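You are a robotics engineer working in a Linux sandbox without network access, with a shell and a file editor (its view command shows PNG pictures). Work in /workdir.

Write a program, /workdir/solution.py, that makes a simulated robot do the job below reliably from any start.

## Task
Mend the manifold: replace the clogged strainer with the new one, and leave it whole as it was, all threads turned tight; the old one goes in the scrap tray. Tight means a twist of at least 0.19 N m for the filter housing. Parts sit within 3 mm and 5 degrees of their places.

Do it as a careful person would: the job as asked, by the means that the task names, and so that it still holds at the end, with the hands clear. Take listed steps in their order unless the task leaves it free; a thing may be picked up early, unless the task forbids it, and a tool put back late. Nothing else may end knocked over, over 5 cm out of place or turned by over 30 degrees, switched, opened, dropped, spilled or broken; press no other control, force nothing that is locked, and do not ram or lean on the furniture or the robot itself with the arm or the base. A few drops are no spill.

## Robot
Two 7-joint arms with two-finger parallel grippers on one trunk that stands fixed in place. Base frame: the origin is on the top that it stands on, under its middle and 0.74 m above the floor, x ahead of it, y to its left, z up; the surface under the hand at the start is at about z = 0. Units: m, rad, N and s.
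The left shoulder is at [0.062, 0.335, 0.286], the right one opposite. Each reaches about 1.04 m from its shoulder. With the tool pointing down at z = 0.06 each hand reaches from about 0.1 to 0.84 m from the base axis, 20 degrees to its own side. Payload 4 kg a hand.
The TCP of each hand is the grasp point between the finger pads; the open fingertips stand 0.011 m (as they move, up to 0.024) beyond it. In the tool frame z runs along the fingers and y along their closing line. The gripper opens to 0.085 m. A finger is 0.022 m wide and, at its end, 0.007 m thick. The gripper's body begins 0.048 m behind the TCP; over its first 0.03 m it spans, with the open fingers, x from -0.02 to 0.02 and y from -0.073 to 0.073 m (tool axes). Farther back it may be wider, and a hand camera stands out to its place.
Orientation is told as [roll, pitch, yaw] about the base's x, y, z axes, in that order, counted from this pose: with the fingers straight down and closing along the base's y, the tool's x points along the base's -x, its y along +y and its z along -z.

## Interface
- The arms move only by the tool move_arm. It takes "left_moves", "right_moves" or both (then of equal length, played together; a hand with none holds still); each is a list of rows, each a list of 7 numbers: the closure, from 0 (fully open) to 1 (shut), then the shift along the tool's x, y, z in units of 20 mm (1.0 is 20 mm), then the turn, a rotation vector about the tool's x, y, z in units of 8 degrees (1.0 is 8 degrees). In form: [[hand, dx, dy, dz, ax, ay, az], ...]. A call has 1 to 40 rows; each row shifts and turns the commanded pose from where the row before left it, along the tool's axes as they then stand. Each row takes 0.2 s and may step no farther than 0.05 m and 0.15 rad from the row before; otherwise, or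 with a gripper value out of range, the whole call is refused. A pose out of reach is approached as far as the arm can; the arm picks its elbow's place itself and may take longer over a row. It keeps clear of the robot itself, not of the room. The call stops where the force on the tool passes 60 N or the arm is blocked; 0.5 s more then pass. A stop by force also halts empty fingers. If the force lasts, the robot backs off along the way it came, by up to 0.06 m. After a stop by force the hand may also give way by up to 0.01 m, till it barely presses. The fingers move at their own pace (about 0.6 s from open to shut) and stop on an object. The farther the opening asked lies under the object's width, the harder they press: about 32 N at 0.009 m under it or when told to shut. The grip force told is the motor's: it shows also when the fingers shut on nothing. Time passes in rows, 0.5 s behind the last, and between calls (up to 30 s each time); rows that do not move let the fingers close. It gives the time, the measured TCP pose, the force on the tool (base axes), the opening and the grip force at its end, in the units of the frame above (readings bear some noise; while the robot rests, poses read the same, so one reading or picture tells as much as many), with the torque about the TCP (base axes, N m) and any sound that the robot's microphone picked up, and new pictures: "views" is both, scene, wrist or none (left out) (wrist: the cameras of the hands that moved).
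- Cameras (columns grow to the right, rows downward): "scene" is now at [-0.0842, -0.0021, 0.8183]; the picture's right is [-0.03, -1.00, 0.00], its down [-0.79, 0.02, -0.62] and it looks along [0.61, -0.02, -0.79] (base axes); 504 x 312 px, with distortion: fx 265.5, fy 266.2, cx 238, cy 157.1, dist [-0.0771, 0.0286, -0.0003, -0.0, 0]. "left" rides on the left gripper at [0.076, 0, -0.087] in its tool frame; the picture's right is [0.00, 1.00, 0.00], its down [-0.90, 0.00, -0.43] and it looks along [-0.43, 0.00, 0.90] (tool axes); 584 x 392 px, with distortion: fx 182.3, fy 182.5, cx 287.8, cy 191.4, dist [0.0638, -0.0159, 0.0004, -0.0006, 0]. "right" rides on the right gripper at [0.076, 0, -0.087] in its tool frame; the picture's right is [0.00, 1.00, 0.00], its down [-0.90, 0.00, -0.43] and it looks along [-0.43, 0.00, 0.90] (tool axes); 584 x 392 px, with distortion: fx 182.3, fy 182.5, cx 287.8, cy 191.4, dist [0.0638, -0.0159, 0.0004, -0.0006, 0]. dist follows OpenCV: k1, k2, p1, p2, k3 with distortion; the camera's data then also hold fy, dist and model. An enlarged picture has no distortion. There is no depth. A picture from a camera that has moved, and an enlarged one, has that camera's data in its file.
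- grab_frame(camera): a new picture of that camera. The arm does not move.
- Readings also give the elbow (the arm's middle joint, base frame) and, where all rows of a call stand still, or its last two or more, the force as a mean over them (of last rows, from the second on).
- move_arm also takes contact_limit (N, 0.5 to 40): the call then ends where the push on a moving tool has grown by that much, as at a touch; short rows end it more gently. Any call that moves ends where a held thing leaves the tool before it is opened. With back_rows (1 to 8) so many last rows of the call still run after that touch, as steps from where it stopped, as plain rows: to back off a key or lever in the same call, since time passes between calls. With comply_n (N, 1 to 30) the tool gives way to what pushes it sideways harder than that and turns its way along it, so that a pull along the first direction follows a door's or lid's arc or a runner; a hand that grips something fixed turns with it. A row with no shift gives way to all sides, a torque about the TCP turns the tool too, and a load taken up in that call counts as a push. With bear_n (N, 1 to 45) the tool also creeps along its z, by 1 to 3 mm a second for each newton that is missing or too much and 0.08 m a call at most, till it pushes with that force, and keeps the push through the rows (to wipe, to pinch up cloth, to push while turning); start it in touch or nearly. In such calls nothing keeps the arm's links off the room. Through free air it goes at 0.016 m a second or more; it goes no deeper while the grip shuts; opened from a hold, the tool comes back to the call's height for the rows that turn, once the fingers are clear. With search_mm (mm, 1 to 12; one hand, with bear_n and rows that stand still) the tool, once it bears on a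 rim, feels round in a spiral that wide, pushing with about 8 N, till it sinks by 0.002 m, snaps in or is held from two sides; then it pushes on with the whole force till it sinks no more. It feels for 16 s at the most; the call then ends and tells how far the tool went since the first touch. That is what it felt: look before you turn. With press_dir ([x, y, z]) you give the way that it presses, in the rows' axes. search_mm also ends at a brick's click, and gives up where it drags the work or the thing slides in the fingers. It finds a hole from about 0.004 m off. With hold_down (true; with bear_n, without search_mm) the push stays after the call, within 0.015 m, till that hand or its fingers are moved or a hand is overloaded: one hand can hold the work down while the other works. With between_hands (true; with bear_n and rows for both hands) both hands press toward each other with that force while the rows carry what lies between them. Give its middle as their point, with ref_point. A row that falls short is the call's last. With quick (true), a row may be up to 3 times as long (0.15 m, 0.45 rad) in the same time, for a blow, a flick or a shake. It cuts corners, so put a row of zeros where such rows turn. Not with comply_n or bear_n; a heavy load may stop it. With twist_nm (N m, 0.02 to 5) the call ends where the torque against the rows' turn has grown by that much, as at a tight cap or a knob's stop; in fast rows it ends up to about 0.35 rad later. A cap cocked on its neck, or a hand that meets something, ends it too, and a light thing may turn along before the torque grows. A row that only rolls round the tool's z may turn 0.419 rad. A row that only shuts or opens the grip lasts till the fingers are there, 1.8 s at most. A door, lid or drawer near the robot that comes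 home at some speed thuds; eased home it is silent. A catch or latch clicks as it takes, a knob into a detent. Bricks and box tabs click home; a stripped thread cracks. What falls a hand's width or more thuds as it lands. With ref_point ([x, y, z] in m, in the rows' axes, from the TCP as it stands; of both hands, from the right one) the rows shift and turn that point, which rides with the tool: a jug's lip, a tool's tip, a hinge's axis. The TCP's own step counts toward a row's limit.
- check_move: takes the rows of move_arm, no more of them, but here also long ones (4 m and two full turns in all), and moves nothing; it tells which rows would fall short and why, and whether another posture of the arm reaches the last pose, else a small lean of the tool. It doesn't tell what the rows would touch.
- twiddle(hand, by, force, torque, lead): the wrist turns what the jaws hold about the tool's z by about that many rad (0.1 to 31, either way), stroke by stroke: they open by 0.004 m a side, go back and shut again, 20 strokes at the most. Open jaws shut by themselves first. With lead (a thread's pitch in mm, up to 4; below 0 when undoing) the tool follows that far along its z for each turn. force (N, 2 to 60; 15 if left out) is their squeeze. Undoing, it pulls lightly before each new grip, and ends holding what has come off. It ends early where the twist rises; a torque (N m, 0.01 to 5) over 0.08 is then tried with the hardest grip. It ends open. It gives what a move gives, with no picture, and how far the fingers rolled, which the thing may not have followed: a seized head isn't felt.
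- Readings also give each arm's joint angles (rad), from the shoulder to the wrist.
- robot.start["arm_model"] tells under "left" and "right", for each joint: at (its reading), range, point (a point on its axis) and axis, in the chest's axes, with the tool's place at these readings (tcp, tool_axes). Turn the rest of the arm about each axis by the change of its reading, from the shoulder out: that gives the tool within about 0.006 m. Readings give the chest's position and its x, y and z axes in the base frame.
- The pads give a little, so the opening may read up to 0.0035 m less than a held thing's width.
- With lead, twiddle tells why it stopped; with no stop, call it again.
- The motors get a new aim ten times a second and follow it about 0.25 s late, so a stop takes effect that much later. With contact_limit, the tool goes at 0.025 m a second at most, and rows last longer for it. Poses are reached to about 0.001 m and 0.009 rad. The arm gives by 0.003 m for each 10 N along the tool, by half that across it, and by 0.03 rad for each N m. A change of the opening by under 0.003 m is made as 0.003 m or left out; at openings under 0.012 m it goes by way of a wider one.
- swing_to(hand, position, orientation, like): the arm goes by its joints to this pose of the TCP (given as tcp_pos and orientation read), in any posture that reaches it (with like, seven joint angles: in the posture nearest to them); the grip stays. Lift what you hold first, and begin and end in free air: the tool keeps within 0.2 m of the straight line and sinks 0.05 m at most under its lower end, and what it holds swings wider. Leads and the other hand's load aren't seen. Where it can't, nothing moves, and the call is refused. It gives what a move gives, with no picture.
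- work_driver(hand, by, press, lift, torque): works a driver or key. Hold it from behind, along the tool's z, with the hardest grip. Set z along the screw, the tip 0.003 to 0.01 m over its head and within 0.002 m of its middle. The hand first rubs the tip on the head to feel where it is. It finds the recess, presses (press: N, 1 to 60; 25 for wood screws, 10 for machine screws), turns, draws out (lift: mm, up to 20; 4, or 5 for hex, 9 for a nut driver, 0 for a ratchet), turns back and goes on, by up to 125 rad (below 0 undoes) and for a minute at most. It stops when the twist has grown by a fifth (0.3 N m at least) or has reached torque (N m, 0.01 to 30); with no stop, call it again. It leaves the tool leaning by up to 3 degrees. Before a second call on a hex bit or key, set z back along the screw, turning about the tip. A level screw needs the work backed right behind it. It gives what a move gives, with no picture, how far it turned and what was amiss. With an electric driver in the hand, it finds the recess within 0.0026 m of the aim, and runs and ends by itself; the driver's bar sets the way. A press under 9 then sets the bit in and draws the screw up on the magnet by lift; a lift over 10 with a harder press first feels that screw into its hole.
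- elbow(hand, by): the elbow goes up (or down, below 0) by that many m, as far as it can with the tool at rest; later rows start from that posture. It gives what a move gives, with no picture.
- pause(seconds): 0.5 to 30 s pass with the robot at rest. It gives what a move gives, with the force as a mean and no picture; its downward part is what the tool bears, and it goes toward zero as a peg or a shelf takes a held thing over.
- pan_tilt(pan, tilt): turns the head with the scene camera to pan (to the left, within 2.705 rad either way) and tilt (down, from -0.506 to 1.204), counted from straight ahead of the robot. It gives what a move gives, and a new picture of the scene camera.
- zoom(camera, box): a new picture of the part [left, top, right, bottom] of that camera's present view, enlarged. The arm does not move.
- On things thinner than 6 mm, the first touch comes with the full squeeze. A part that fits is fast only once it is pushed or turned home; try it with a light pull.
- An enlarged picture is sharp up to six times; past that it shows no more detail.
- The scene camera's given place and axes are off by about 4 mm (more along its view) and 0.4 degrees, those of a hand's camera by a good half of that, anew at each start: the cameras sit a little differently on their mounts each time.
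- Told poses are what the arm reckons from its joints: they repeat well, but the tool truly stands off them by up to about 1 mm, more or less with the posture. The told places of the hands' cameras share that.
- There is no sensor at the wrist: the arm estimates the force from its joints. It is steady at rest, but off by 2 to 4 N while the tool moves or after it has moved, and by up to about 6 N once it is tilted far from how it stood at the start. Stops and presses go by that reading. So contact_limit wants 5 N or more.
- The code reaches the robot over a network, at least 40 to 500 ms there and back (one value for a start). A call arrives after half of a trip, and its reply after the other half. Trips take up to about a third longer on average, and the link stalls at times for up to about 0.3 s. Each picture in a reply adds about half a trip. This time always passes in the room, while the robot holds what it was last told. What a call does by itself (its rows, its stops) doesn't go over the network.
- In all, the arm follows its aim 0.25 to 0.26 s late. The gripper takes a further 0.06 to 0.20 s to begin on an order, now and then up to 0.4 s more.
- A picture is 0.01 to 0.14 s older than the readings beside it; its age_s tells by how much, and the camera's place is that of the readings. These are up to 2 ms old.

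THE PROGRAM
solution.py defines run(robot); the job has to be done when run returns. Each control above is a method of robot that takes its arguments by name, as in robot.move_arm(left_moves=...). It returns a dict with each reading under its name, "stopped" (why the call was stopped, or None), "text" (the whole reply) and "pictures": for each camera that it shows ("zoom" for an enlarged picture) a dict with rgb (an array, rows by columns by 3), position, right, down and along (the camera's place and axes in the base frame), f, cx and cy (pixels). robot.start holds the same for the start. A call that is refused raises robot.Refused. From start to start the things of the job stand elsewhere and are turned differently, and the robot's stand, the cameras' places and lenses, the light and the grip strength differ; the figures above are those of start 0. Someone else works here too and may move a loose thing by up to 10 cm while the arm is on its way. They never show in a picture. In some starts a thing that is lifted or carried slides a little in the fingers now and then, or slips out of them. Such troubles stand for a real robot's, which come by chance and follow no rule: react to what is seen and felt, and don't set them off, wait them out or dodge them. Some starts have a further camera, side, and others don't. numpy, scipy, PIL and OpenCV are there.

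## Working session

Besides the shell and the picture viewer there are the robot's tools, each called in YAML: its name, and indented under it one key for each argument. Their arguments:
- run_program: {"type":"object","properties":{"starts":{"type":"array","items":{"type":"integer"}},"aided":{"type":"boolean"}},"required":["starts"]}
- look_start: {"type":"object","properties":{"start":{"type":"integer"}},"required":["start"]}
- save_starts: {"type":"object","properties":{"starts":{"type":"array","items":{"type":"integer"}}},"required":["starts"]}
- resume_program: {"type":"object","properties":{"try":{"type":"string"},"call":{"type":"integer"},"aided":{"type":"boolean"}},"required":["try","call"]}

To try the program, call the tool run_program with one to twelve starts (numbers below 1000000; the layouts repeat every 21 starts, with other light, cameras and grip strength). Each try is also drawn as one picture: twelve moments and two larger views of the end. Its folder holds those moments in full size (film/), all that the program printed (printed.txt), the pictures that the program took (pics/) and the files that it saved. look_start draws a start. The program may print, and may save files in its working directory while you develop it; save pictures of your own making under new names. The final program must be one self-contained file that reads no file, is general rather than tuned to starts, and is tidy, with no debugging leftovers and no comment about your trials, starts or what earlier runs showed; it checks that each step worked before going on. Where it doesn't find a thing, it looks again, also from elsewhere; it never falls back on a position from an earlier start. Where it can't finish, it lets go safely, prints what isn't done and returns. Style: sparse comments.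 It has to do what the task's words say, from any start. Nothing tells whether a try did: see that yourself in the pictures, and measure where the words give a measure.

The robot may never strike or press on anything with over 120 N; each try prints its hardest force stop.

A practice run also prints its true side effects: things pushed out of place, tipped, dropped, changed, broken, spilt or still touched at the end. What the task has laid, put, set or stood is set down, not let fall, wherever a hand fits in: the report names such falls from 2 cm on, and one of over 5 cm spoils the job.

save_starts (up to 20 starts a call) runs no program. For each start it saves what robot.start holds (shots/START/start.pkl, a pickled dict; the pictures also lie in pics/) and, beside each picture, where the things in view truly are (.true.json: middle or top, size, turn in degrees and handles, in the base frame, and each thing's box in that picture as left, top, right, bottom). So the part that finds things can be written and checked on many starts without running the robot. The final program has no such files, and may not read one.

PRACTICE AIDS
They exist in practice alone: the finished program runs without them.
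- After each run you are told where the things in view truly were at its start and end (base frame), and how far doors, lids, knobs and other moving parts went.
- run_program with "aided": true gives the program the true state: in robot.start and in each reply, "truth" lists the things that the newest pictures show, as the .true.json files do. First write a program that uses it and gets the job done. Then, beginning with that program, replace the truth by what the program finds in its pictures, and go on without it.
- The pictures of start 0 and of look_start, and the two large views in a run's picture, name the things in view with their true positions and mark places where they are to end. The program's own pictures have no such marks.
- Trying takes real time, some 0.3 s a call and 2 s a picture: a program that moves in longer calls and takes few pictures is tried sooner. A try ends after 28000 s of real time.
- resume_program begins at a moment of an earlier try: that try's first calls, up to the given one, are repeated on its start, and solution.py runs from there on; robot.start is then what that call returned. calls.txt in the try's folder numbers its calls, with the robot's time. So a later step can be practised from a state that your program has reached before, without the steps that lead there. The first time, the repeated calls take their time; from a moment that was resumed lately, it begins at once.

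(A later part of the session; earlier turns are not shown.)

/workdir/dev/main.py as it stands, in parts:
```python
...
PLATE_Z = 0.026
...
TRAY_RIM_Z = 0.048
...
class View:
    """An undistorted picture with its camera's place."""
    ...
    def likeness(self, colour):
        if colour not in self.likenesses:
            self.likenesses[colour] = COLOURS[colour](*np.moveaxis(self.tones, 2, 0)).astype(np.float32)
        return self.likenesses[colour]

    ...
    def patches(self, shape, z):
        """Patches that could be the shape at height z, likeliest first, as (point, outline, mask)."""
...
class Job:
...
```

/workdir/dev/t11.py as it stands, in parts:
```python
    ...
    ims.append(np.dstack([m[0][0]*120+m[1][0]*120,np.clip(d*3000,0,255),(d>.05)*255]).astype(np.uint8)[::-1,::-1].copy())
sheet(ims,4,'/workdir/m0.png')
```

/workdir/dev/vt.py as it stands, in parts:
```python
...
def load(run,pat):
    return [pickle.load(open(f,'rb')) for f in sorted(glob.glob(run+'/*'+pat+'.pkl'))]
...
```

```bash
cd /workdir; sed -n 420,1000p dev/main.py
```

```text
            self.aim, self.aim_angles = self.pos, self.angles
        if self.part and (self.opening < self.load_width - 0.007 or 'left the tool' in str(stopped)):
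            part, self.part = self.part, None
            raise Mishap(f'the {part.name} slipped out of the fingers')
        if self.part:
            self.part.centre, self.part.axes = self.pos + self.axes @ self.load_centre, self.axes @ self.load_axes
        return stopped

    def move(self, pos=None, angles=None, step=0.03, turn=0.14, **options):
        """Goes straight to a pose. With options it may stop on the way, and tells whether it did."""
        pos = self.aim if pos is None else np.array(pos, float)
        angles = self.aim_angles if angles is None else np.array(angles, float)
        shift, swing = pos - self.aim, angles - self.aim_angles
        n = int(max(length(shift) / step, np.abs(swing).sum() / turn)) + 1
        frames = [tool_axes(self.aim_angles + swing * i / n) for i in range(n + 1)]
        rows = [[*(a.T @ shift / n / 0.02), *(Rotation.from_matrix(a.T @ b).as_rotvec() / np.radians(8))]
                for a, b in zip(frames, frames[1:])]
        self.aim, self.aim_angles = pos, angles
        stopped = self.play(rows + [[0] * 6], **options)
        if not options and (stopped or length(self.pos - pos) > 0.012 or length(self.angles - angles) > 0.1):
            raise Mishap(f'the {self.name} hand did not get there: {stopped or "out of reach"}')
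        return bool(stopped)

    def feel(self, pos, force=6, step=0.003):
        return self.move(pos, step=step, contact_limit=force)

    def screw(self, angle, turn=0.14, **options):
        return self.move(self.aim + UP * THREAD_LEAD * angle, self.aim_angles + UP * angle, turn=turn, **options)

    def settle(self, error):
        """Nudges the hand until error() is as small as the arm can make it."""
        for _ in range(4):
            if length(error()) < 0.0003:
                break
            self.move(self.aim + error())

    def jaws(self, opening):
        self.closure = float(np.clip(1 - opening / FULL_OPENING, 0, 1))
        self.play([[0] * 6])

    def clamp(self, part, width):
        self.jaws(0)
        if abs(self.opening - width) > 0.006:
            raise Mishap(f'the fingers missed the {part.name}')
        self.part, self.load_width = part, self.opening
        self.load_centre = self.axes.T @ (part.centre - self.pos) * [1, 0, 1]
        axis = self.axes.T @ part.axis
        self.load_axes = frame_along(unit(axis * ([1, 0, 1] if abs(axis[1]) < 0.7 else [0, 1, 0])))

    def let_go(self, margin=0.022):
        self.part = None
        self.jaws(self.load_width + margin)

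    def withdraw(self):
        if self.aim[2] < TRAVEL_Z - 0.005:
            if self.axes[2, 2] > -0.99:
                self.move(self.aim - self.axes[:, 2] * 0.055, step=0.012)
            self.move(at(self.aim, max(TRAVEL_Z, self.aim[2])), step=0.02)

    def hover(self, point, z=TRAVEL_Z, yaw=0.0):
        self.withdraw()
        if length(at(point, z) - self.aim) > 0.003 or length(UP * yaw - self.aim_angles) > 0.03:
            self.move(at(point, z), UP * yaw)

    def park(self):
        self.hover((0.47, 0.31 * self.side), 0.3)

    def look(self, point, radius):
        """An enlarged picture of what lies within the radius of a point, with the fingers masked."""
        height, width = self.camera['rgb'].shape[:2]
        seen = self.camera_axes.T @ (self.axes.T @ (point - self.pos) - self.camera_place)
        depth = max(seen[2], 0.03)
        half = np.clip(self.camera['f'] * radius / depth / height, 0.07, 0.5) * np.array([width, height])
        middle = [self.camera['cx'], self.camera['cy']] + self.camera['f'] * seen[:2] / depth
        middle = np.clip(middle, half, [width, height] - half)
        reply = self.link('zoom', camera=self.name, box=[int(v) for v in (*(middle - half), *(middle + half))])
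        view = View(reply['pictures']['zoom'], self.board, self.mount_error)
        for side in (1, -1):
            fingers = finger_points(self.opening - 0.0006, side) * [1.1, 1, 1] + 0.001 * UP
            view.hide(self.pos + fingers @ self.axes.T)
        return view


# ---------------------------------------------------------------- the job

class Job:
    def __init__(self, robot):
        self.link = Link(robot)
        self.hands = [Hand(self.link, 'left'), Hand(self.link, 'right')]
        strainer = [(0.0128, -0.0275), (0.0128, -0.019), (0.0124, -0.0189),
                    (0.0124, 0.0189), (0.0128, 0.019), (0.0128, 0.0275)]
        housing = [(0.0235, -0.0477), (0.0235, -0.003), (0.0242, -0.002), (0.0242, 0.044), (0.0214, 0.048)]
        retainer = [(0.012, -0.008), (0.012, 0.0064), (0.0108, 0.008)]
        self.housing = Part('housing', 'black', housing, 0.041, BLOCK_Z)
        self.retainer = Part('retainer', 'red', retainer, 0.0135, STRAINER_TOP_Z)
        self.old = Part('clogged strainer', 'beige', strainer, 0.025, BOSS_Z, reversible=True)
        self.new = Part('new strainer', 'blue', strainer, 0.025, BOSS_Z, reversible=True)
        self.parts = [self.housing, self.retainer, self.old, self.new]
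        self.plate = Shape('manifold', 'teal', box((-0.0545, 0.0545), (-0.075, 0.075), (-0.001, -0.0003)), 0.0165)
        self.tray = Shape('scrap tray', 'yellow', box((-0.05, 0.05), (-0.065, 0.065), (-0.004, 0)), 0.013)
        self.room = None

    # ---- finding things

    def use(self, hand):
        for other in self.hands:
            if other is not hand:
                other.park()
        return hand

    def hand_for(self, point):
        """The hand on that side; at the manifold, the one on the tray's side."""
        near_tray = np.sign(self.tray.centre[1] - self.plate.centre[1]) if self.tray.centre is not None else -1
        return self.use(self.hands[0] if point[1] - self.plate.centre[1] + 0.025 * near_tray > 0 else self.hands[1])

    def overviews(self, hands):
        for x, y in LOOKOUTS:
            for hand in hands:
                self.use(hand).hover((x, y * hand.side), 0.32)
                yield hand, hand.look(at(hand.pos, BOARD_Z), 0.27)

    def sight(self, view, shape, z):
        """Finds the plate or the tray, both oblong, from scratch."""
        for point, outline, _ in view.patches(shape, z):
            if point[0] > NEAR_X and 0.5 < cv2.contourArea(outline) / shape.area < 1.8:
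                middle, sides, degrees = cv2.minAreaRect(outline)
                yaw = wrap(2 * np.radians(degrees + 90 * (sides[0] > sides[1]))) / 2
                shape.axes, shape.centre = spin(UP * yaw), at(middle, z)
                return True
        return False

    def survey(self):
        bare = np.zeros(GRID.shape[:2], bool)
        for hand in self.hands:
            for _, view in self.overviews([hand]):
                bare |= view.bare_board()
                if self.sight(view, self.plate, PLATE_Z):
                    hand.board = view.board
                    if self.calibrate(hand):
                        break
            else:
                raise Unfinished('the manifold was not found')
        self.room = cv2.distanceTransform(bare.astype(np.uint8), cv2.DIST_L2, 5) * 0.002
        for part in (self.housing, self.retainer, self.old):
            part.put(at(self.plate.centre, part.seat_z + part.half), UP)
        self.find_tray()
        self.locate(self.new)

    def calibrate(self, hand):
        """Learns how the camera sits on the hand from views of the manifold from opposite sides."""
        views = []

        def model(x):
            axes, centre = spin(UP * x[8]) @ self.plate.axes, self.plate.centre + at(x[6:], 0)
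            for view in views:
                view.correct(hand.mount_error + x[:6])
                yield view, self.plate, axes, centre
                yield view, self.housing, np.eye(3), at(centre, BLOCK_Z + self.housing.half)

        for z, turn in ((0.29, 0), (0.21, 0), (0.21, 1), (0.29, 1)):
            hand.hover(self.plate.centre, z, turn * np.pi * hand.side)
            views.append(hand.look(at(self.plate.centre, 0.105), 0.078))
            x, quality = refine(model, [0.003] * 3 + [0.005] * 3 + [0.01, 0.01, 0.1])
            if quality < 0.5:
                hand.mount_error = np.zeros(6)
                return False
            hand.mount_error = hand.mount_error + x[:6]
            self.plate.axes, self.plate.centre = spin(UP * x[8]) @ self.plate.axes, self.plate.centre + at(x[6:], 0)
        return True

    def find_tray(self):
        if not any(self.sight(view, self.tray, TRAY_RIM_Z) for _, view in self.overviews(self.hands[::-1])):
            raise Unfinished('the scrap tray was not found')

    def track_manifold(self, hand):
        view = hand.look(self.plate.centre, 0.075)
        axes, centre, quality = fit_pose([view], self.plate, self.plate.axes, self.plate.centre,
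                                         (0.005, 0.005, 0), (0, 0, 0.05))
        if quality < 0.5:
            raise Mishap('the manifold is not in clear view')
        self.plate.axes, self.plate.centre = axes, centre

    def confirm(self, hand, part, rise=0.0):
        """Refines the part's place from where the hand is, if it is about as expected."""
        view = hand.look(part.centre, part.size + 0.012)
        axes, centre, quality = fit_pose([view], part, part.axes, part.centre,
                                         (0.01, 0.01, rise), (0, 0, 0 if part.standing else 0.2))
        if quality < (0.4 if part is self.old else 0.6) or length(centre - part.centre) > 0.015:
            return False
        part.axes, part.centre = axes, centre
        return True

    def study(self, part, guess):
        """Measures the whole pose of the part near a point, from two sides."""
        hand = self.hand_for(guess)
        views, patches = [], []
        for dx, dy in ((0, 0.05), (0.03, -0.05)):
            hand.hover((max(guess[0] + dx, NEAR_X + 0.1), guess[1] + dy))
            patch = self.part_patch(hand.look(guess, 0.13), part, guess)
            if patch:
                guess = patch[0]
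                view = hand.look(guess, 1.5 * max(part.size, np.linalg.norm(patch[1] - guess[:2], axis=1).max()))
                patch = self.part_patch(view, part, guess)
            if not patch:
                return False
            views.append(view)
            patches.append(patch)
        axes, centre, quality = any_pose(views, patches, part)
        if quality < 0.5:
            return False
        axis = axes[:, 2]
        if abs(axis[2]) > 0.85:
            axis = axis * np.sign(axis[2])
            if part is self.retainer:
                axis *= -1 if all(v.shows_bore(centre + axis * part.half, axis, part.radius) for v in views) else 1
            elif not part.reversible:
                axis = axes[:, 2]
        if abs(axis[2]) > 0.9988 or abs(axis[2]) < 0.05:
            axis = unit(axis * (UP if abs(axis[2]) > 0.5 else 1 - UP))
        part.put(centre, axis)
        levels = [0, BOARD_Z, TRAY_FLOOR_Z, PLATE_Z, BLOCK_Z, THREAD_START_Z, BOSS_Z, STRAINER_TOP_Z]
        rest = min(levels, key=lambda z: abs(z - part.foot))
        if abs(rest - part.foot) < 0.003:
            part.centre[2] += rest - part.foot
        return True

    def part_patch(self, view, part, guess):
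        if part is self.old and not self.near_post(guess, 0.045):
            view.hide(self.plate.centre + box((-0.03, 0.03), (-0.05, 0.05), (0, BLOCK_Z - PLATE_Z)) @ self.plate.axes.T)
        return view.nearest_patch(part, guess)

    def near_post(self, point, within=0.012):
        return length((point - self.plate.centre)[:2]) < within

    def on_post(self, part):
        return part.centre is not None and self.near_post(part.centre) and part.foot > BLOCK_Z - 0.005

    def seen_at(self, part, centre, axis):
        hand = self.hand_for(centre)
        hand.hover((max(centre[0] - 0.01, NEAR_X + 0.1), centre[1]))
        part.put(centre, axis)
        return self.confirm(hand, part)

    def locate(self, part):
        """Looks for the part where it was last, then around there, then all over the table."""
        low = BOARD_Z + part.radius
        if part.centre is not None:
            last = part.centre
            seated = at(self.plate.centre, part.seat_z + part.half)
            if self.near_post(last) and part is not self.housing and self.seen_at(part, seated, UP):
                return
            if self.study(part, at(last, seated[2] if self.near_post(last) else low)):
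                return
        tried = []
        for _, view in self.overviews(self.hands if part.centre is None or part.centre[1] > 0 else self.hands[::-1]):
            for point, _, _ in view.patches(part, low)[:5]:
                within = NEAR_X - 0.03 < point[0] < 0.72 and abs(point[1]) < 0.42
                if within and sum(length(point - other) < 0.02 for other in tried) < 2:
                    tried.append(point)
                    if self.study(part, point):
                        return
        part.centre = None
        raise Unfinished(f'the {part.name} was not found')

    # ---- room to work in

    def solids(self, but):
        def block(shape, x, y, half, top, is_round=False):
            return at(shape.centre + shape.axes @ [x, y, 0], top / 2), shape.axes, [*half, top / 2], is_round

        plate, tray = self.plate, self.tray
        solids = [block(plate, 0, 0, (0.066, 0.086), PLATE_Z), block(plate, 0, 0, (0.03, 0.05), BLOCK_Z),
                  block(plate, 0, 0, (0.011, 0.075), 0.057), block(plate, 0.03, 0, (0.014, 0.017), 0.063),
                  block(plate, 0, 0, (0.0185, 0.0185), BOSS_Z, True), block(plate, 0, 0, (0.006, 0.006), POST_Z, True),
                  block(tray, 0, 0, (0.05, 0.065), TRAY_FLOOR_Z),
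                  (np.array([0.1, 0, 0]), spin([0, -0.25, 0]), [NEAR_X - 0.105, 0.35, 0.23], False)]
        for way in (1, -1):
            solids += [block(tray, way * 0.047, 0, (0.003, 0.065), TRAY_RIM_Z),
                       block(tray, 0, way * 0.062, (0.05, 0.003), TRAY_RIM_Z)]
            solids += [block(plate, x, way * 0.062, (0.008, 0.008), PEG_Z, True) for x in (-0.042, 0.042)]
        return solids + [(part.centre, part.axes, [part.radius, part.radius, part.half], True)
                         for part in self.parts if part is not but and part.centre is not None]

    def room_at(self, points):
        return map_coordinates(self.room, ((np.atleast_2d(points)[:, :2] - GRID[0, 0]) / 0.002).T, order=1)

    def free_spots(self, hand, part, near):
        """Bare spots of the board on the hand's side, the roomy and near ones first."""
        spots = GRID[::5, ::5].reshape(-1, 2)
        room = self.room_at(spots)
        for other in self.parts:
            if other is not part and other.centre is not None:
                room = np.minimum(room, np.linalg.norm(spots - other.centre[:2], axis=1) - other.size)
        beyond = np.abs((spots - self.tray.centre[:2]) @ self.tray.axes[:2, :2]) - [0.05, 0.065]
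< truncated lines 295-297 >
... 0.01)
        order = np.argsort(0.12 * np.linalg.norm(spots - near[:2], axis=1) - np.minimum(room, 0.07))
        spots = [spots[i] for i in order if room[i] > 0.04 and (spots[i][1] - self.plate.centre[1]) * hand.side > 0.03]
        if not spots:
            raise Unfinished(f'there is no room to set the {part.name} down')
        return spots

    # ---- handling parts

    def grips(self, hand, part):
        """Ways to take the part from above, as (cost, TCP, tool axes, width between the fingers)."""
        across = 2 * part.radius

        def grip(cost, point, bite, closing, approach, width):
            approach = unit(approach - closing * (approach @ closing))
            axes = np.column_stack([np.cross(closing, approach), closing, approach])
            return cost, point + approach * (bite - fingertip(width)), axes, width

        if abs(part.axis[2]) > 0.85:
            up = part.axis * np.sign(part.axis[2])
            for yaw in np.arange(0, 4.8, np.pi / 8):
                closing = unit(np.cross(up, level_towards(yaw * hand.side)))
                for share in (1, 0.6):
                    yield grip(yaw / 5 + 8 * (1 - share), part.centre + up * part.half, part.bite * share, closing, -up, across)
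            return
        flat = level_towards(heading_of(part.axis))
        for way in (1, -1):
            for bite in (0.75 * part.radius, 0.45 * part.radius, 0.003):
                cost = 2 - 2.5 * bite / part.radius
                for roll in (0, 0.3, -0.3, 0.55, -0.55):
                    for along in (0, 0.5, -0.5):
                        yield grip(cost + 3 * abs(roll) + abs(along), part.centre + part.axis * along * part.half, bite,
                                   spin(part.axis * roll) @ np.cross(UP, flat) * way, -UP, across)
                if part.half < 0.03 and abs(part.axis[2]) < 0.3:
                    for aside in (0, 0.006, -0.006):
                        yield grip(cost + 1.5 + 80 * abs(aside), part.centre + np.cross(UP, flat) * aside, bite,
                                   part.axis * way, -UP, 2 * part.half)

    def leaning_grip(self, part, centre, axis, heading):
        """The grip from which a quarter turn brings the part's near end up."""
        flat = level_towards(heading)
        half, height = part.extent(axis, flat), 2 * part.extent(axis)
        axes = tool_axes([0, LEAN, heading])
        # One corner of the fingertips clears the board now, the other one after the turn.
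        forward, rise = max(0.001 - half, half - 0.045), max(0.003, height - 0.045)
        tips = centre + flat * (forward + 0.011 * np.cos(LEAN)) + UP * (rise - height / 2 + 0.011 * np.sin(LEAN))
        return tips - axes[:, 2] * fingertip(2 * part.radius), axes, 2 * part.radius

    def can_tip(self, hand, part, centre, axis, heading):
        tcp, axes, width = self.leaning_grip(part, centre, axis, heading)
        points, solids = hand_points(width + 0.03), self.solids(part)
        return (abs(wrap(heading - hand.side * LEAN_HEADING)) < 0.33 and hand.reaches(centre)
                and (centre[1] - self.plate.centre[1]) * hand.side > 0 and self.room_at(centre)[0] > 0.035
                and all(gap(tcp + points @ tool_axes([0, pitch, heading]).T + UP * 0.012, solids, 0) > 0.012
                        for pitch in (LEAN, LEAN - np.pi / 4, LEAN - np.pi / 2)))

    def best_grip(self, hand, part):
        solids, floor = self.solids(part), min(BOARD_Z, part.foot)
        choices = []
        for cost, tcp, axes, width in self.grips(hand, part):
            angles = hand.angles_of(axes)
            if angles is None:
                continue
            cost += 0.1 * abs(angles[2]) + 4 * sum(length(tcp - spot) < 0.008 for spot in part.blocked)
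            for margin in (0.026, 0.016, 0.008):
                points = tcp + np.vstack([hand_points(width + margin), hand_points(width)[:20]]) @ axes.T
                clear = min(gap(points - axes[:, 2] * back, solids, -1) for back in (0, 0.02, 0.04))
                low = points[points[:, 2] < PEG_Z + 0.002]
                cluttered = len(low) > 0 and self.room_at(low).min() < 0.002
                if clear > 0.0005 and points[:, 2].min() > floor + 0.001:
                    choices.append((cost + 60 * (0.026 - margin) + 400 * max(0.004 - clear, 0) + cluttered,
                                    tcp, axes, width, margin))
        if not choices:
            raise Unfinished(f'the fingers have no room around the {part.name}')
        return min(choices, key=lambda choice: choice[0])[1:]

    def grasp(self, hand, part, tcp, axes, width, margin):
        """Goes to a grip, following the part if it has moved a little, and shuts the fingers."""
        angles, approach = hand.angles_of(axes), axes[:, 2]
        standoff = approach * ((tcp - part.centre) @ approach + part.extent(part.axis, approach) + 0.05)
        hand.hover(tcp - standoff, max(TRAVEL_Z, (tcp - standoff)[2]), angles[2])
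        hand.jaws(width + margin)
        if abs(approach[2]) < 0.99:
            hand.move(angles=angles)
        for _ in range(3):
            hand.move(tcp - standoff, angles, step=0.02)
            before = part.centre
            if not self.confirm(hand, part):
                raise Mishap(f'the {part.name} is not where it was')
            tcp = tcp + part.centre - before
            if length(part.centre - before) < 0.003:
                break
        hand.move(tcp - standoff)
        if hand.feel(tcp, 8, 0.005) and length(hand.pos - tcp) > 0.003:
            part.blocked.append(tcp)
            raise Mishap(f'something is in the way of the fingers at the {part.name}')
        hand.settle(lambda: (tcp - hand.pos) * (1 - UP))
        hand.clamp(part, width)

    def pick(self, part, hand=None):
        """Takes the part from above and frees it from the post if it is on it."""
        hand = hand or self.hand_for(part.centre)
        on_post = self.on_post(part)
        if on_post and part is self.housing and part.foot < THREAD_START_Z + 0.002 and part.axis[2] > 0.998:
            self.unscrew(hand)
        else:
            self.grasp(hand, part, *self.best_grip(hand, part))
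        if on_post:
            if hand.feel(hand.aim + UP * 0.012, 14):
                hand.let_go()
                raise Mishap(f'the {part.name} does not come off')
            hand.move(hand.aim + UP * (STACK_TOP_Z + 0.005 - part.foot), step=0.012)
        return hand

    def attitude(self, hand, axis):
        """The hand's angles that bring the held part's axis upright or level along the given one."""
        now = tool_axes(hand.aim_angles) @ hand.load_axes[:, 2]
        righted = axis if axis[2] else level_towards(heading_of(now))
        swing = np.cross(now, righted)
        axes = spin(swing * np.arctan2(length(swing), now @ righted) / (length(swing) + 1e-9)) @ tool_axes(hand.aim_angles)
        if not axis[2]:
            axes = spin(UP * (heading_of(axis) - heading_of(now))) @ axes
        angles = hand.angles_of(axes)
        if angles is None:
            raise Mishap(f'the {hand.name} wrist does not turn that far')
        return angles

    def carry(self, hand, goal, angles):
        """Lifts the held part just over what is in the way and takes it to a pose."""
        part, solids = hand.part, self.solids(hand.part)
        hull = turned([(r, z) for r in (0, part.radius) for z in np.linspace(-part.half, part.half, 5)], 8)
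        points = np.vstack([hand_points(hand.opening), hand.load_centre + hull @ hand.load_axes.T])
        swept = np.vstack([at(hand.aim + (goal - hand.aim) * s, 0)
                           + points @ tool_axes(hand.aim_angles + (angles - hand.aim_angles) * s).T
                           for s in np.linspace(0, 1, 30)])
        z = max(hand.aim[2], goal[2])
        while z < 0.27 and gap(swept + UP * z, solids, PEG_Z) < 0.004:
            z += 0.005
        if z > hand.aim[2] + 0.002:
            hand.move(at(hand.aim, z), step=0.012)
        hand.move(at(goal, z), angles, step=0.02, turn=0.1)
        if z > goal[2] + 0.002:
            hand.move(goal, step=0.015)

    def set_down(self, hand, spot, floor, axis, angles=None):
        part = hand.part
        angles = self.attitude(hand, axis) if angles is None else angles
        centre = at(spot, floor + part.extent(axis))
        goal = centre - tool_axes(angles) @ hand.load_centre
        self.carry(hand, goal + UP * 0.014, angles)
        touched = hand.feel(goal - UP * 0.01, 5, 0.002)
        if touched and hand.pos[2] > goal[2] + 0.008 or not touched:
            part.blocked.append(centre)
            raise Mishap(f'the {part.name} found no flat ground')
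        hand.let_go(0.016)
        part.put(at(part.centre, centre[2]), axis)
        hand.withdraw()

    def stand_up(self, part):
        """Finds the part and turns it upright, a quarter turn at a time, on a free spot of the board."""
        self.locate(part)
        for _ in range(6):
            if part.standing:
                return
            hand = self.hand_for(part.centre)
            heading = hand.side * LEAN_HEADING
            upended = part.axis[2] < -0.85
            if part.reversible and part.axis @ level_towards(heading) < 0:
                part.put(part.centre, -part.axis)
            facing = heading if upended else heading_of(part.axis)
            square = abs(part.axis[2]) % 0.99 < 0.05 and abs(part.foot - BOARD_Z) < 0.002
            if square and self.can_tip(hand, part, part.centre, part.axis, facing):
                spot, axis = part.centre, level_towards(facing) if upended else UP
                self.grasp(hand, part, *self.leaning_grip(part, part.centre, part.axis, facing), 0.02)
                self.set_down(hand, spot, BOARD_Z, axis, np.array([0, LEAN - np.pi / 2, facing]))
            else:
                axis = -UP if upended else level_towards(heading)
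                spots = (spot for spot in self.free_spots(hand, part, part.centre)
                         if self.can_tip(hand, part, at(spot, BOARD_Z + part.extent(axis)), axis, heading))
                spot = next(spots, None)
                if spot is None:
                    raise Unfinished(f'there is no room to stand the {part.name} up')
                self.set_down(self.pick(part, hand), spot, BOARD_Z, axis)
            self.locate(part)
            if part.axis @ axis < -0.9 and not axis[2]:
                part.put(part.centre, -part.axis)
        raise Unfinished(f'the {part.name} would not stand')

    def pose_in_hand(self, hand):
        """The held part's centre and tilt in the tool's frame as the camera sees them, or None."""
        part = hand.part
        view = hand.look(part.centre, part.size + 0.008)
        tilt = 0.02 if part is self.retainer else 0.05
        axes, centre, quality = fit_pose([view], part, part.axes, part.centre, (0.003, 0.001, 0.003), (0, tilt, 0), hand.axes)
        axis = hand.axes.T @ axes[:, 2]
        return np.append(hand.axes.T @ (centre - hand.pos), np.arctan2(-axis[0], -axis[2])) if quality > 0.5 else None

    def slip_on(self, part, entry_z, rest_z):
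        """Takes the standing part over the post and lowers it until it rests, still held."""
        hand = self.pick(part)
        taken = self.pose_in_hand(hand)
        angles = self.attitude(hand, UP) * [1, 1, 0]
        if self.room_at(part.centre)[0] < 0.06:
            spot = self.free_spots(hand, part, part.centre)[0]
            self.carry(hand, at(spot, hand.aim[2] + 0.015), self.attitude(hand, UP))

        def goal(foot, angles):
            return at(self.plate.centre, foot + part.half) - tool_axes(angles) @ hand.load_centre

        top = STACK_TOP_Z if part is self.housing else POST_Z
        angles = self.attitude(hand, UP)
        if length(angles[:2]) < 0.03:
            angles = np.zeros(3)
        self.carry(hand, goal(top + 0.01, angles), angles)
        self.track_manifold(hand)
        held = self.pose_in_hand(hand)
        if taken is not None and held is not None and length((held - taken) * [1, 0, 1, 0.03]) > 0.001:
            hand.load_centre = hand.load_centre + (held - taken)[:3] * [1, 0, 1]
            hand.load_axes = spin([0, (held - taken)[3], 0]) @ hand.load_axes
            angles = self.attitude(hand, UP)
        hand.move(goal(top + 0.007, angles), angles)

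        def astray():
            return at(self.plate.centre - (part.centre - part.axis * part.half), 0)

        touched = hand.feel(goal(entry_z + 0.004, angles))
        if not touched:
            hand.settle(astray)
            touched = hand.feel(at(hand.aim, goal(rest_z - 0.008, angles)[2]), 6, 0.002)
        if touched and rest_z + 0.004 < part.foot < entry_z + 0.004:
            hand.play([[0] * 6] * 3, bear_n=8, search_mm=4)
            touched = hand.feel(at(hand.pos, goal(rest_z - 0.008, angles)[2]), 6, 0.002)
        if not touched or part.foot > rest_z + 0.004:
            raise Mishap(f'the {part.name} does not go on')
        return hand

    # ---- the thread

    def grip_housing(self, hand, yaw):
        part = self.housing
        tcp = part.centre + UP * (part.half - part.bite + fingertip(2 * part.radius))
        self.grasp(hand, part, tcp, tool_axes([0, 0, yaw]), 2 * part.radius, 0.026)

    def regrip(self, hand, yaw):
        """Lets go of the housing, winds the wrist to a yaw and takes hold again."""
        part = self.housing
        hand.let_go()
        tcp = at(self.plate.centre, hand.aim[2])
        hand.move(tcp, UP * yaw)
        hand.settle(lambda: at(tcp - hand.pos, 0))
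        part.put(at(self.plate.centre, part.centre[2]), UP)
        hand.clamp(part, 2 * part.radius)

    def unscrew(self, hand):
        first, last = sorted((hand.side * 0.3, hand.side * (0.3 + np.pi)))
        self.grip_housing(hand, first)
        for _ in range(12):
            hand.screw(last - first)
            if self.housing.foot > THREAD_START_Z - 0.002:
                before = hand.pos[2]
                hand.move(hand.aim + UP * 0.003, step=0.001)
                if hand.pos[2] > before + 0.0017:
                    return
                hand.move(at(hand.aim, before))
            self.regrip(hand, first)
        hand.let_go()
        raise Unfinished('the housing does not come off its thread')

    def snug(self, hand, yaw):
        """Turns the housing in small steps and tells whether it is tight."""
        hand.let_go()
        hand.move(angles=UP * (yaw + 0.1))
        hand.move(angles=UP * yaw, turn=0.035)
        idle = hand.read('wrist_torque')[2]
        hand.clamp(self.housing, 2 * self.housing.radius)
        twists = []
        for _ in range(14):
            hand.screw(-0.035)
            twists.append(hand.read('wrist_torque')[2] - idle)
            if len(twists) > 1 and twists[-1] > TIGHT_NM + 0.12 or len(twists) > 2 and min(twists[-3:]) > TIGHT_NM:
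                return True
        return False

    def screw_down(self, hand):
        last, first = sorted((hand.side * 0.3, hand.side * (0.3 + np.pi)))
```

```bash
cd /workdir; cat dev/debug.py; cat dev/vt.py; ls runs/012*; ls runs/012*/pics
```

```text
# ======== development hooks
import functools, pickle, traceback
np.set_printoptions(precision=1, suppress=True, linewidth=200)
DBG = {'job': None, 'n': 0}
def _t(): return DBG['job'].link.readings['time'] if DBG['job'] else 0
def _truth(part):
    key = {'housing': 'filter housing', 'retainer': 'retainer', 'clogged strainer': 'clogged', 'new strainer': 'new str', 'manifold': 'sprayer man', 'scrap tray': 'scrap tray'}[part.name]
    for t in DBG['job'].link.readings.get('truth') or []:
        if key in t['name']:
            return ' | err %s tilt %s' % ((part.centre - t['centre']) * 1000, t.get('tilt'))
    return ''
def _pose(p):
    return '%s c=%s ax=%s' % (p.name, None if p.centre is None else p.centre * 1000, np.round(p.axes[:, 2], 2).tolist())
def _wrap(cls, name, after):
    f = getattr(cls, name)
    @functools.wraps(f)
    def g(*a, **k):
        r = f(*a, **k)
        s = after(r, *a, **k)
        if s: print('%6.1f %s: %s' % (_t(), name, s))
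        return r
    setattr(cls, name, g)
_init = Job.__init__
def _init2(self, robot):
    _init(self, robot); DBG['job'] = self
Job.__init__ = _init2
_refine = refine
def refine(model, spread, *a):
    x, q = _refine(model, spread, *a)
    items = [(v, s, ax, c) for v, s, ax, c in model(x)]
    DBG['q'] = q; DBG['items'] = items
    return x, q
_any = any_pose
def any_pose(views, patches, part):
    r = _any(views, patches, part); DBG['q'] = r[2]; DBG['items'] = [(v, part, r[0], r[1]) for v in views]
    return r
def _shot(tag):
    ims = {}
    for v, s, ax, c in DBG.pop('items', []):
        im = ims.setdefault(id(v), v.rgb.astype(np.uint8).copy())
        cv2.polylines(im, [cv2.convexHull((v.project(c + s.points @ ax.T) * 16).astype(np.int32))], True, (0, 255, 0), 1, cv2.LINE_AA, 4)
        for p in v.edges(s, ax, c, 5)[1]: cv2.circle(im, tuple(int(round(a)) for a in p), 1, (255, 255, 0), -1)
    for im in ims.values():
        DBG['n'] += 1
        cv2.imwrite('d%03d_%s.jpg' % (DBG['n'], tag.replace(' ', '_')), im[:, :, ::-1])
    return ' q=%.2f #%d' % (DBG.get('q', 0), DBG['n'])
_wrap(Job, 'calibrate', lambda r, s, h: '%s %s t=%s r=%s plate=%s' % (r, h.name, h.mount_error[:3] * 1000, np.degrees(h.mount_error[3:]) * 10, s.plate.centre * 1000) + _shot('cal'))
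_wrap(Job, 'sight', lambda r, s, v, sh, z: '%s %s yaw %.0f' % (r, _pose(sh), np.degrees(heading_of(sh.axes[:, 0]))))
_wrap(Job, 'track_manifold', lambda r, s, h: '%s' % (s.plate.centre * 1000) + _shot('plate'))
_wrap(Job, 'confirm', lambda r, s, h, p, *a: '%s %s' % (r, _pose(p)) + _shot('confirm_' + p.name) + _truth(p))
_wrap(Job, 'study', lambda r, s, p, g: '%s %s guess %s' % (r, _pose(p), g * 1000) + _shot('study_' + p.name) + (_truth(p) if r else ''))
_wrap(Job, 'pose_in_hand', lambda r, s, h: '%s model %s' % (None if r is None else r * [1000, 1000, 1000, 57.3], h.load_centre * 1000) + _shot('inhand_' + h.part.name) + _truth(h.part))
_wrap(Job, 'best_grip', lambda r, s, h, p: 'tcp %s ang %s w %.0f m %.0f' % (r[0] * 1000, np.degrees(h.angles_of(r[1])), r[2] * 1000, r[3] * 1000))
_wrap(Hand, 'clamp', lambda r, h, p, w: '%s w=%.1f gf=%.0f load=%s F=%s' % (h.name, h.opening * 1000, h.read('gripper_force'), h.load_centre * 1000, h.read('ft_force')))
_wrap(Hand, 'feel', lambda r, h, pos, *a, **k: '%s pos %s foot %s F=%s snd=%s' % (r, h.pos * 1000, h.part and round(h.part.foot * 1000, 1), h.read('ft_force'), h.link.sounds[-20:]) if r or h.part else None)
_wrap(Hand, 'screw', lambda r, h, a, *b, **k: '%s %.2f yaw %.2f pos %s F=%s Tz=%.2f' % (r, a, h.angles[2], h.pos * 1000, h.read('ft_force'), h.read('wrist_torque')[2]))
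_wrap(Hand, 'play', lambda r, h, rows, **k: 'SEARCH %s %s' % (h.link.readings['text'][:300], h.pos * 1000) if 'search_mm' in k else None)
_wrap(Job, 'snug', lambda r, *a: str(r))
import pickle,glob,sys,numpy as np,cv2,time
sys.path.insert(0,'/workdir/dev')
from vision import *
np.set_printoptions(precision=2,suppress=True,linewidth=200)
def load(run,pat):
    return [pickle.load(open(f,'rb')) for f in sorted(glob.glob(run+'/*'+pat+'.pkl'))]
def tool(d,h):
    s=d['state']; return np.array(s[h+'_tcp_pos']), Rotation.from_euler('xyz',s[h+'_orientation']).as_matrix()@TOOL_DOWN, s[h+'_gripper_width']
def draw(view,items,reach=6):
    im=view.rgb.astype(np.uint8).copy()
    im[view.clear<0.5]=im[view.clear<0.5]//2+np.array([0,50,0],np.uint8)
    for shape,axes,c in items:
        h=cv2.convexHull((view.project(c+shape.points@axes.T)*16).astype(np.int32))
        cv2.polylines(im,[h],True,(0,255,0),1,cv2.LINE_AA,4)
        for p in view.edges(shape,axes,c,reach)[1]: cv2.circle(im,tuple(int(round(a)) for a in p),1,(255,255,0),-1)
    return im
def sheet(ims,cols,name):
    ims=[cv2.resize(i,(520,349),interpolation=cv2.INTER_AREA) if cols==3 else cv2.resize(i,(390,262),interpolation=cv2.INTER_AREA) for i in ims]
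    while len(ims)%cols: ims.append(ims[0]*0)
    cv2.imwrite(name,np.vstack([np.hstack(ims[i:i+cols]) for i in range(0,len(ims),cols)])[:,:,::-1])
def board_of(run,h):
    d=load(run,'01_overz' if h=='left' else '06_overz')[0]; return View(d['pic']).board
def tr(d,name):
    for t in d['truth']:
        if name in t['name']: return t
import os
CAL=pickle.load(open('/workdir/dev/cal.pkl','rb'))
def mk(run,d):
    h=min(('left','right'),key=lambda h: np.linalg.norm(np.array(d['state'][h+'_tcp_pos'])-d['pic']['position']))
    v=View(d['pic'],board_of(run,h),CAL[run,h]); p,R,w=tool(d,h)
    for s in (1,-1): v.hide(p+finger_outline(w,s)@R.T)
    return v,p,R,w,h
RUNS=sorted(glob.glob('/workdir/runs/010_*'))
runs/012_start2:
calls.txt
film
film.png
pics
printed.txt
solution.py

runs/012_start3:
calls.txt
film
film.png
pics
printed.txt
solution.py
runs/012_start2/pics:
000_left.json
000_left.png
000_right.json
000_right.png
000_scene.json
000_scene.png
003_zoom.json
003_zoom.png
006_zoom.json
006_zoom.png
008_zoom.json
008_zoom.png
011_zoom.json
011_zoom.png

runs/012_start3/pics:
000_left.json
000_left.png
000_right.json
000_right.png
000_scene.json
000_scene.png
000_side.json
000_side.png
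003_zoom.json
003_zoom.png
006_zoom.json
006_zoom.png
008_zoom.json
008_zoom.png
011_zoom.json
011_zoom.png
```

```bash
cd /workdir; sed -n 710,720p dev/main.py; echo ......; sed -n 998,1160p dev/main.py; sed -n 60,120p dev/debug.py
```

```text
        for other in self.parts:
            if other is not part and other.centre is not None:
                room = np.minimum(room, np.linalg.norm(spots - other.centre[:2], axis=1) - other.size)
        beyond = np.abs((spots - self.tray.centre[:2]) @ self.tray.axes[:2, :2]) - [0.05, 0.065]
        room = np.minimum(room, beyond.max(1))
        for spot in part.blocked:
            room = np.minimum(room, np.linalg.norm(spots - spot[:2], axis=1) + 0.01)
        order = np.argsort(0.12 * np.linalg.norm(spots - near[:2], axis=1) - np.minimum(room, 0.07))
        spots = [spots[i] for i in order if room[i] > 0.04 and (spots[i][1] - self.plate.centre[1]) * hand.side > 0.03]
        if not spots:
            raise Unfinished(f'there is no room to set the {part.name} down')
......

    def screw_down(self, hand):
        last, first = sorted((hand.side * 0.3, hand.side * (0.3 + np.pi)))
        for _ in range(16):
            self.regrip(hand, first)
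            if hand.screw(last - first, turn=0.08, twist_nm=TIGHT_NM) and self.snug(hand, (first + last) / 2):
                hand.let_go()
                return
        hand.let_go()
        raise Mishap('the housing does not get tight')

    # ---- the steps

    def take_off(self, part):
        self.stand_up(part)
        if part.foot > BOARD_Z + 0.003 or self.room_at(part.centre)[0] < 0.03:
            hand = self.pick(part)
            self.set_down(hand, self.free_spots(hand, part, self.plate.centre)[0], BOARD_Z, UP)
            if not self.confirm(hand, part):
                raise Mishap(f'the {part.name} does not stand where it was set')

    def scrap(self, part):
        self.locate(part)
        hand = self.hand_for(self.tray.centre)
        if not hand.reaches(part.centre):
            other = self.hand_for(part.centre)
            self.pick(part, other)
            self.set_down(other, self.free_spots(other, part, self.tray.centre)[0], BOARD_Z,
                          UP if part.standing else level_towards(heading_of(part.axis)))
            self.locate(part)
        self.pick(part, self.use(hand))
        axis = UP if part.standing else level_towards(heading_of(part.axis))
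        for _ in range(3):
            before = self.tray.centre
            self.carry(hand, at(before, max(hand.aim[2], 0.17)) + [0.03, 0, 0], hand.aim_angles)
            if not self.sight(hand.look(before, 0.17), self.tray, TRAY_RIM_Z):
                raise Mishap('the scrap tray is not where it was')
            if length(self.tray.centre - before) < 0.02:
                break
        self.set_down(hand, self.tray.centre, TRAY_FLOOR_Z, axis)
        if not self.confirm(hand, part):
            self.locate(part)
        if not self.in_tray(part):
            raise Mishap(f'the {part.name} is not in the tray')

    def in_tray(self, part):
        inside = np.abs((part.centre - self.tray.centre) @ self.tray.axes)[:2] < [0.042, 0.057]
        return inside.all() and part.foot < TRAY_FLOOR_Z + 0.006

    def seated(self, hand, part, within):
        hand.hover(self.plate.centre - [0.01, 0, 0])
        part.put(at(self.plate.centre, part.seat_z + part.half), UP)
        return self.confirm(hand, part, 0.005) and self.near_post(part.centre, 0.004) and abs(part.foot - part.seat_z) < within

    def fit_strainer(self, part):
        self.stand_up(part)
        if self.on_post(part) and part.foot > part.seat_z + 0.003:
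            self.take_off(part)
        hand = self.hand_for(part.centre)
        if not self.on_post(part):
            self.slip_on(part, POST_Z, part.seat_z).let_go()
        if not self.seated(hand, part, 0.003):
            raise Mishap(f'the {part.name} is not seated')

    def fit_retainer(self, part):
        self.stand_up(part)
        if self.on_post(part) and part.foot > part.seat_z + 0.004:
            self.take_off(part)
        hand = self.hand_for(part.centre)
        if not self.on_post(part):
            self.slip_on(part, POST_Z, part.seat_z + 0.0015).let_go()
        top = at(self.plate.centre, part.seat_z + 2 * part.half + fingertip(0))
        hand.hover(top)
        hand.jaws(0)
        hand.move(top + UP * 0.008, step=0.01)
        self.link.sounds = ''
        hand.feel(top - UP * 0.016, 33, 0.001)
        snapped = 'snap' in self.link.sounds
        hand.withdraw()
        hand.jaws(0.06)
        if not self.seated(hand, part, 0.0025 if snapped else 0.0012):
            raise Mishap(f'the {part.name} is not pressed home')

    def fit_housing(self, part):
        self.stand_up(part)
        if self.on_post(part) and (part.foot > THREAD_START_Z + 0.002 or part.axis[2] < 0.998):
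            self.take_off(part)
        if self.on_post(part):
            hand = self.hand_for(part.centre)
            self.grip_housing(hand, 0)
        else:
            hand = self.slip_on(part, BOSS_Z, THREAD_START_Z)
        self.screw_down(hand)
        if not self.seated(hand, part, 0.003):
            self.take_off(part)
            raise Mishap(f'the {part.name} is tight but not down')

    def back_off(self):
        """Sets down whatever a hand holds and takes both hands clear."""
        for hand in self.hands:
            if hand.part:
                part = hand.part
                if self.on_post(part):
                    if hand.feel(hand.aim + UP * 0.012, 14):
                        hand.let_go()
                    else:
                        hand.move(hand.aim + UP * max(STACK_TOP_Z + 0.005 - part.foot, 0), step=0.012)
            if hand.part:
                axis = np.sign(part.axis[2]) * UP if abs(part.axis[2]) > 0.7 else level_towards(heading_of(part.axis))
                self.set_down(hand, self.free_spots(hand, part, part.centre)[0], BOARD_Z, axis)
            if hand.opening < 0.06:
                hand.jaws(max(hand.opening + 0.016, 0.04))
            hand.withdraw()

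    def persist(self, step, *parts):
        for attempt in range(10):
            try:
                if attempt:
                    self.back_off()
                    self.link('pause', seconds=1.5)
                return step(*parts)
            except Mishap as mishap:
                print(f'trying again: {mishap}')
        raise Unfinished('it kept going wrong')

    def mend(self):
        steps = [('find the parts', self.survey),
                 ('take off the housing', self.take_off, self.housing),
                 ('take off the retainer', self.take_off, self.retainer),
                 ('put the clogged strainer in the tray', self.scrap, self.old),
                 ('fit the new strainer', self.fit_strainer, self.new),
                 ('press the retainer home', self.fit_retainer, self.retainer),
                 ('screw the housing tight', self.fit_housing, self.housing)]
        undone = []
        for i, (name, *step) in enumerate(steps):
            try:
                self.persist(*step)
                print(f'done: {name}')
            except Unfinished as reason:
                print(f'could not {name}: {reason}')
                undone.append(name)
                if step[-1] is not self.old or self.on_post(self.old):
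                    undone += [later[0] for later in steps[i + 1:]]
                    break
        try:
            self.persist(self.back_off)
            for hand in self.hands:
                self.persist(hand.park)
        except Unfinished:
            undone.append('take the hands clear')
        print('not done: ' + '; '.join(undone) if undone else 'the manifold is mended')


def run(robot):
    Job(robot).mend()
_wrap(Job, 'snug', lambda r, *a: str(r))
```

```bash
cd /workdir; cat runs/012_start2/printed.txt; cat runs/012_start2/pics/003_zoom.json; cat dev/mont.py
```

```text
   4.4 sight: False manifold c=None ax=[0.0, 0.0, 1.0] yaw 0
   6.6 sight: False manifold c=None ax=[0.0, 0.0, 1.0] yaw 0
   9.5 sight: False manifold c=None ax=[0.0, 0.0, 1.0] yaw 0
  12.0 sight: False manifold c=None ax=[0.0, 0.0, 1.0] yaw 0
could not find the parts: the manifold was not found
not done: find the parts; take off the housing; take off the retainer; put the clogged strainer in the tray; fit the new strainer; press the retainer home; screw the housing tight
{"position": [0.4242, 0.1103, 0.4051], "right": [0.0024, 1.0, 0.0023], "down": [0.9024, -0.0031, 0.4309], "along": [0.4309, 0.001, -0.9024], "f": 286.0, "cx": 292.5, "cy": 265.1, "age_s": 0.103}import sys
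from PIL import Image, ImageDraw
out=sys.argv[1]; cols=int(sys.argv[2]); fs=sys.argv[3:]
ims=[Image.open(f).convert('RGB') for f in fs]
W=max(i.size[0] for i in ims); H=max(i.size[1] for i in ims)
s=min(1,1560/(W*cols)); W=int(W*s); H=int(H*s)
M=Image.new('RGB',(W*cols,H*((len(ims)+cols-1)//cols)))
for j,im in enumerate(ims):
    if s<1: im=im.resize((int(im.size[0]*s),int(im.size[1]*s)),Image.LANCZOS)
    ImageDraw.Draw(im).text((3,3),'/'.join(fs[j].split('/')[-2:]),fill=(255,255,0))
    M.paste(im,((j%cols)*W,(j//cols)*H))
M.save(out)
```

View /workdir/runs/012_start2/pics/003_zoom.png

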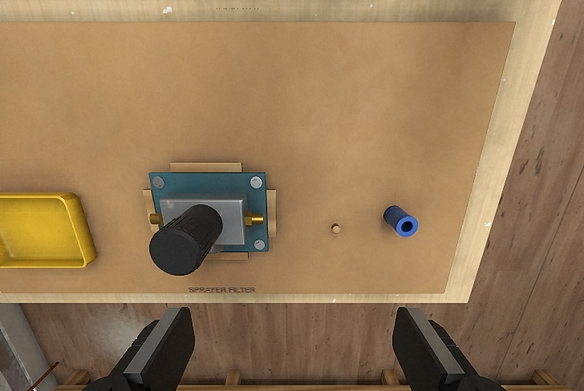

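```bash
cd /workdir; cat > dev/ot.py <<'E'
import sys,json,glob,pickle,numpy as np,cv2
sys.path.insert(0,'/workdir/dev')
import main as M
from main import *
np.set_printoptions(precision=3,suppress=True,linewidth=200)
def pic(path):
    d=json.load(open(path[:-4]+'.json')); d['rgb']=cv2.imread(path)[:,:,::-1].copy(); return d
def sheet(ims,cols,name):
    s=1560/cols/584 if cols>2 else 1
    ims=[cv2.resize(i,(int(584*s),int(392*s)),interpolation=cv2.INTER_AREA) for i in ims]
    while len(ims)%cols: ims.append(ims[0]*0)
    cv2.imwrite(name,np.vstack([np.hstack(ims[i:i+cols]) for i in range(0,len(ims),cols)])[:,:,::-1])
class FakeRobot:
    class Refused(Exception): pass
    start=pickle.load(open(sorted(glob.glob('/workdir/shots/*/start.pkl'))[0],'rb'))
E
cat > dev/u1.py <<'E'
from ot import *
J=Job(FakeRobot())
ims=[]
for f in ['runs/012_start2/pics/003_zoom.png','runs/012_start3/pics/003_zoom.png']:
    v=View(pic('/workdir/'+f),None,np.zeros(6)); print(v.board)
    ims+= [v.rgb.astype(np.uint8), np.dstack([v.likeness('teal'),v.likeness('yellow'),v.likeness('blue')]).__mul__(255).astype(np.uint8)]
    for sh,z in((J.plate,PLATE_Z),(J.tray,TRAY_RIM_Z),(J.new,0.03)):
        print(sh.name,[(p[0],cv2.contourArea(p[1])/sh.area) for p in v.patches(sh,z)])
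sheet(ims,2,'/workdir/m0.png')
E
cd dev; python u1.py
```

```text
[ 0.225 -0.332  4.911]
manifold [(array([0.496, 0.005, 0.026]), 0.3557425082218003)]
scrap tray [(array([ 0.544, -0.214,  0.048]), 0.8775034708250303)]
new strainer [(array([0.542, 0.264, 0.03 ]), np.float64(0.5263481988145402))]
[ 0.311 -0.43   4.759]
manifold [(array([0.499, 0.004, 0.026]), 0.33888082158335114)]
scrap tray [(array([ 0.547, -0.216,  0.048]), 0.8888015983190727)]
new strainer [(array([0.476, 0.2  , 0.03 ]), np.float64(0.43727964607530556))]
```

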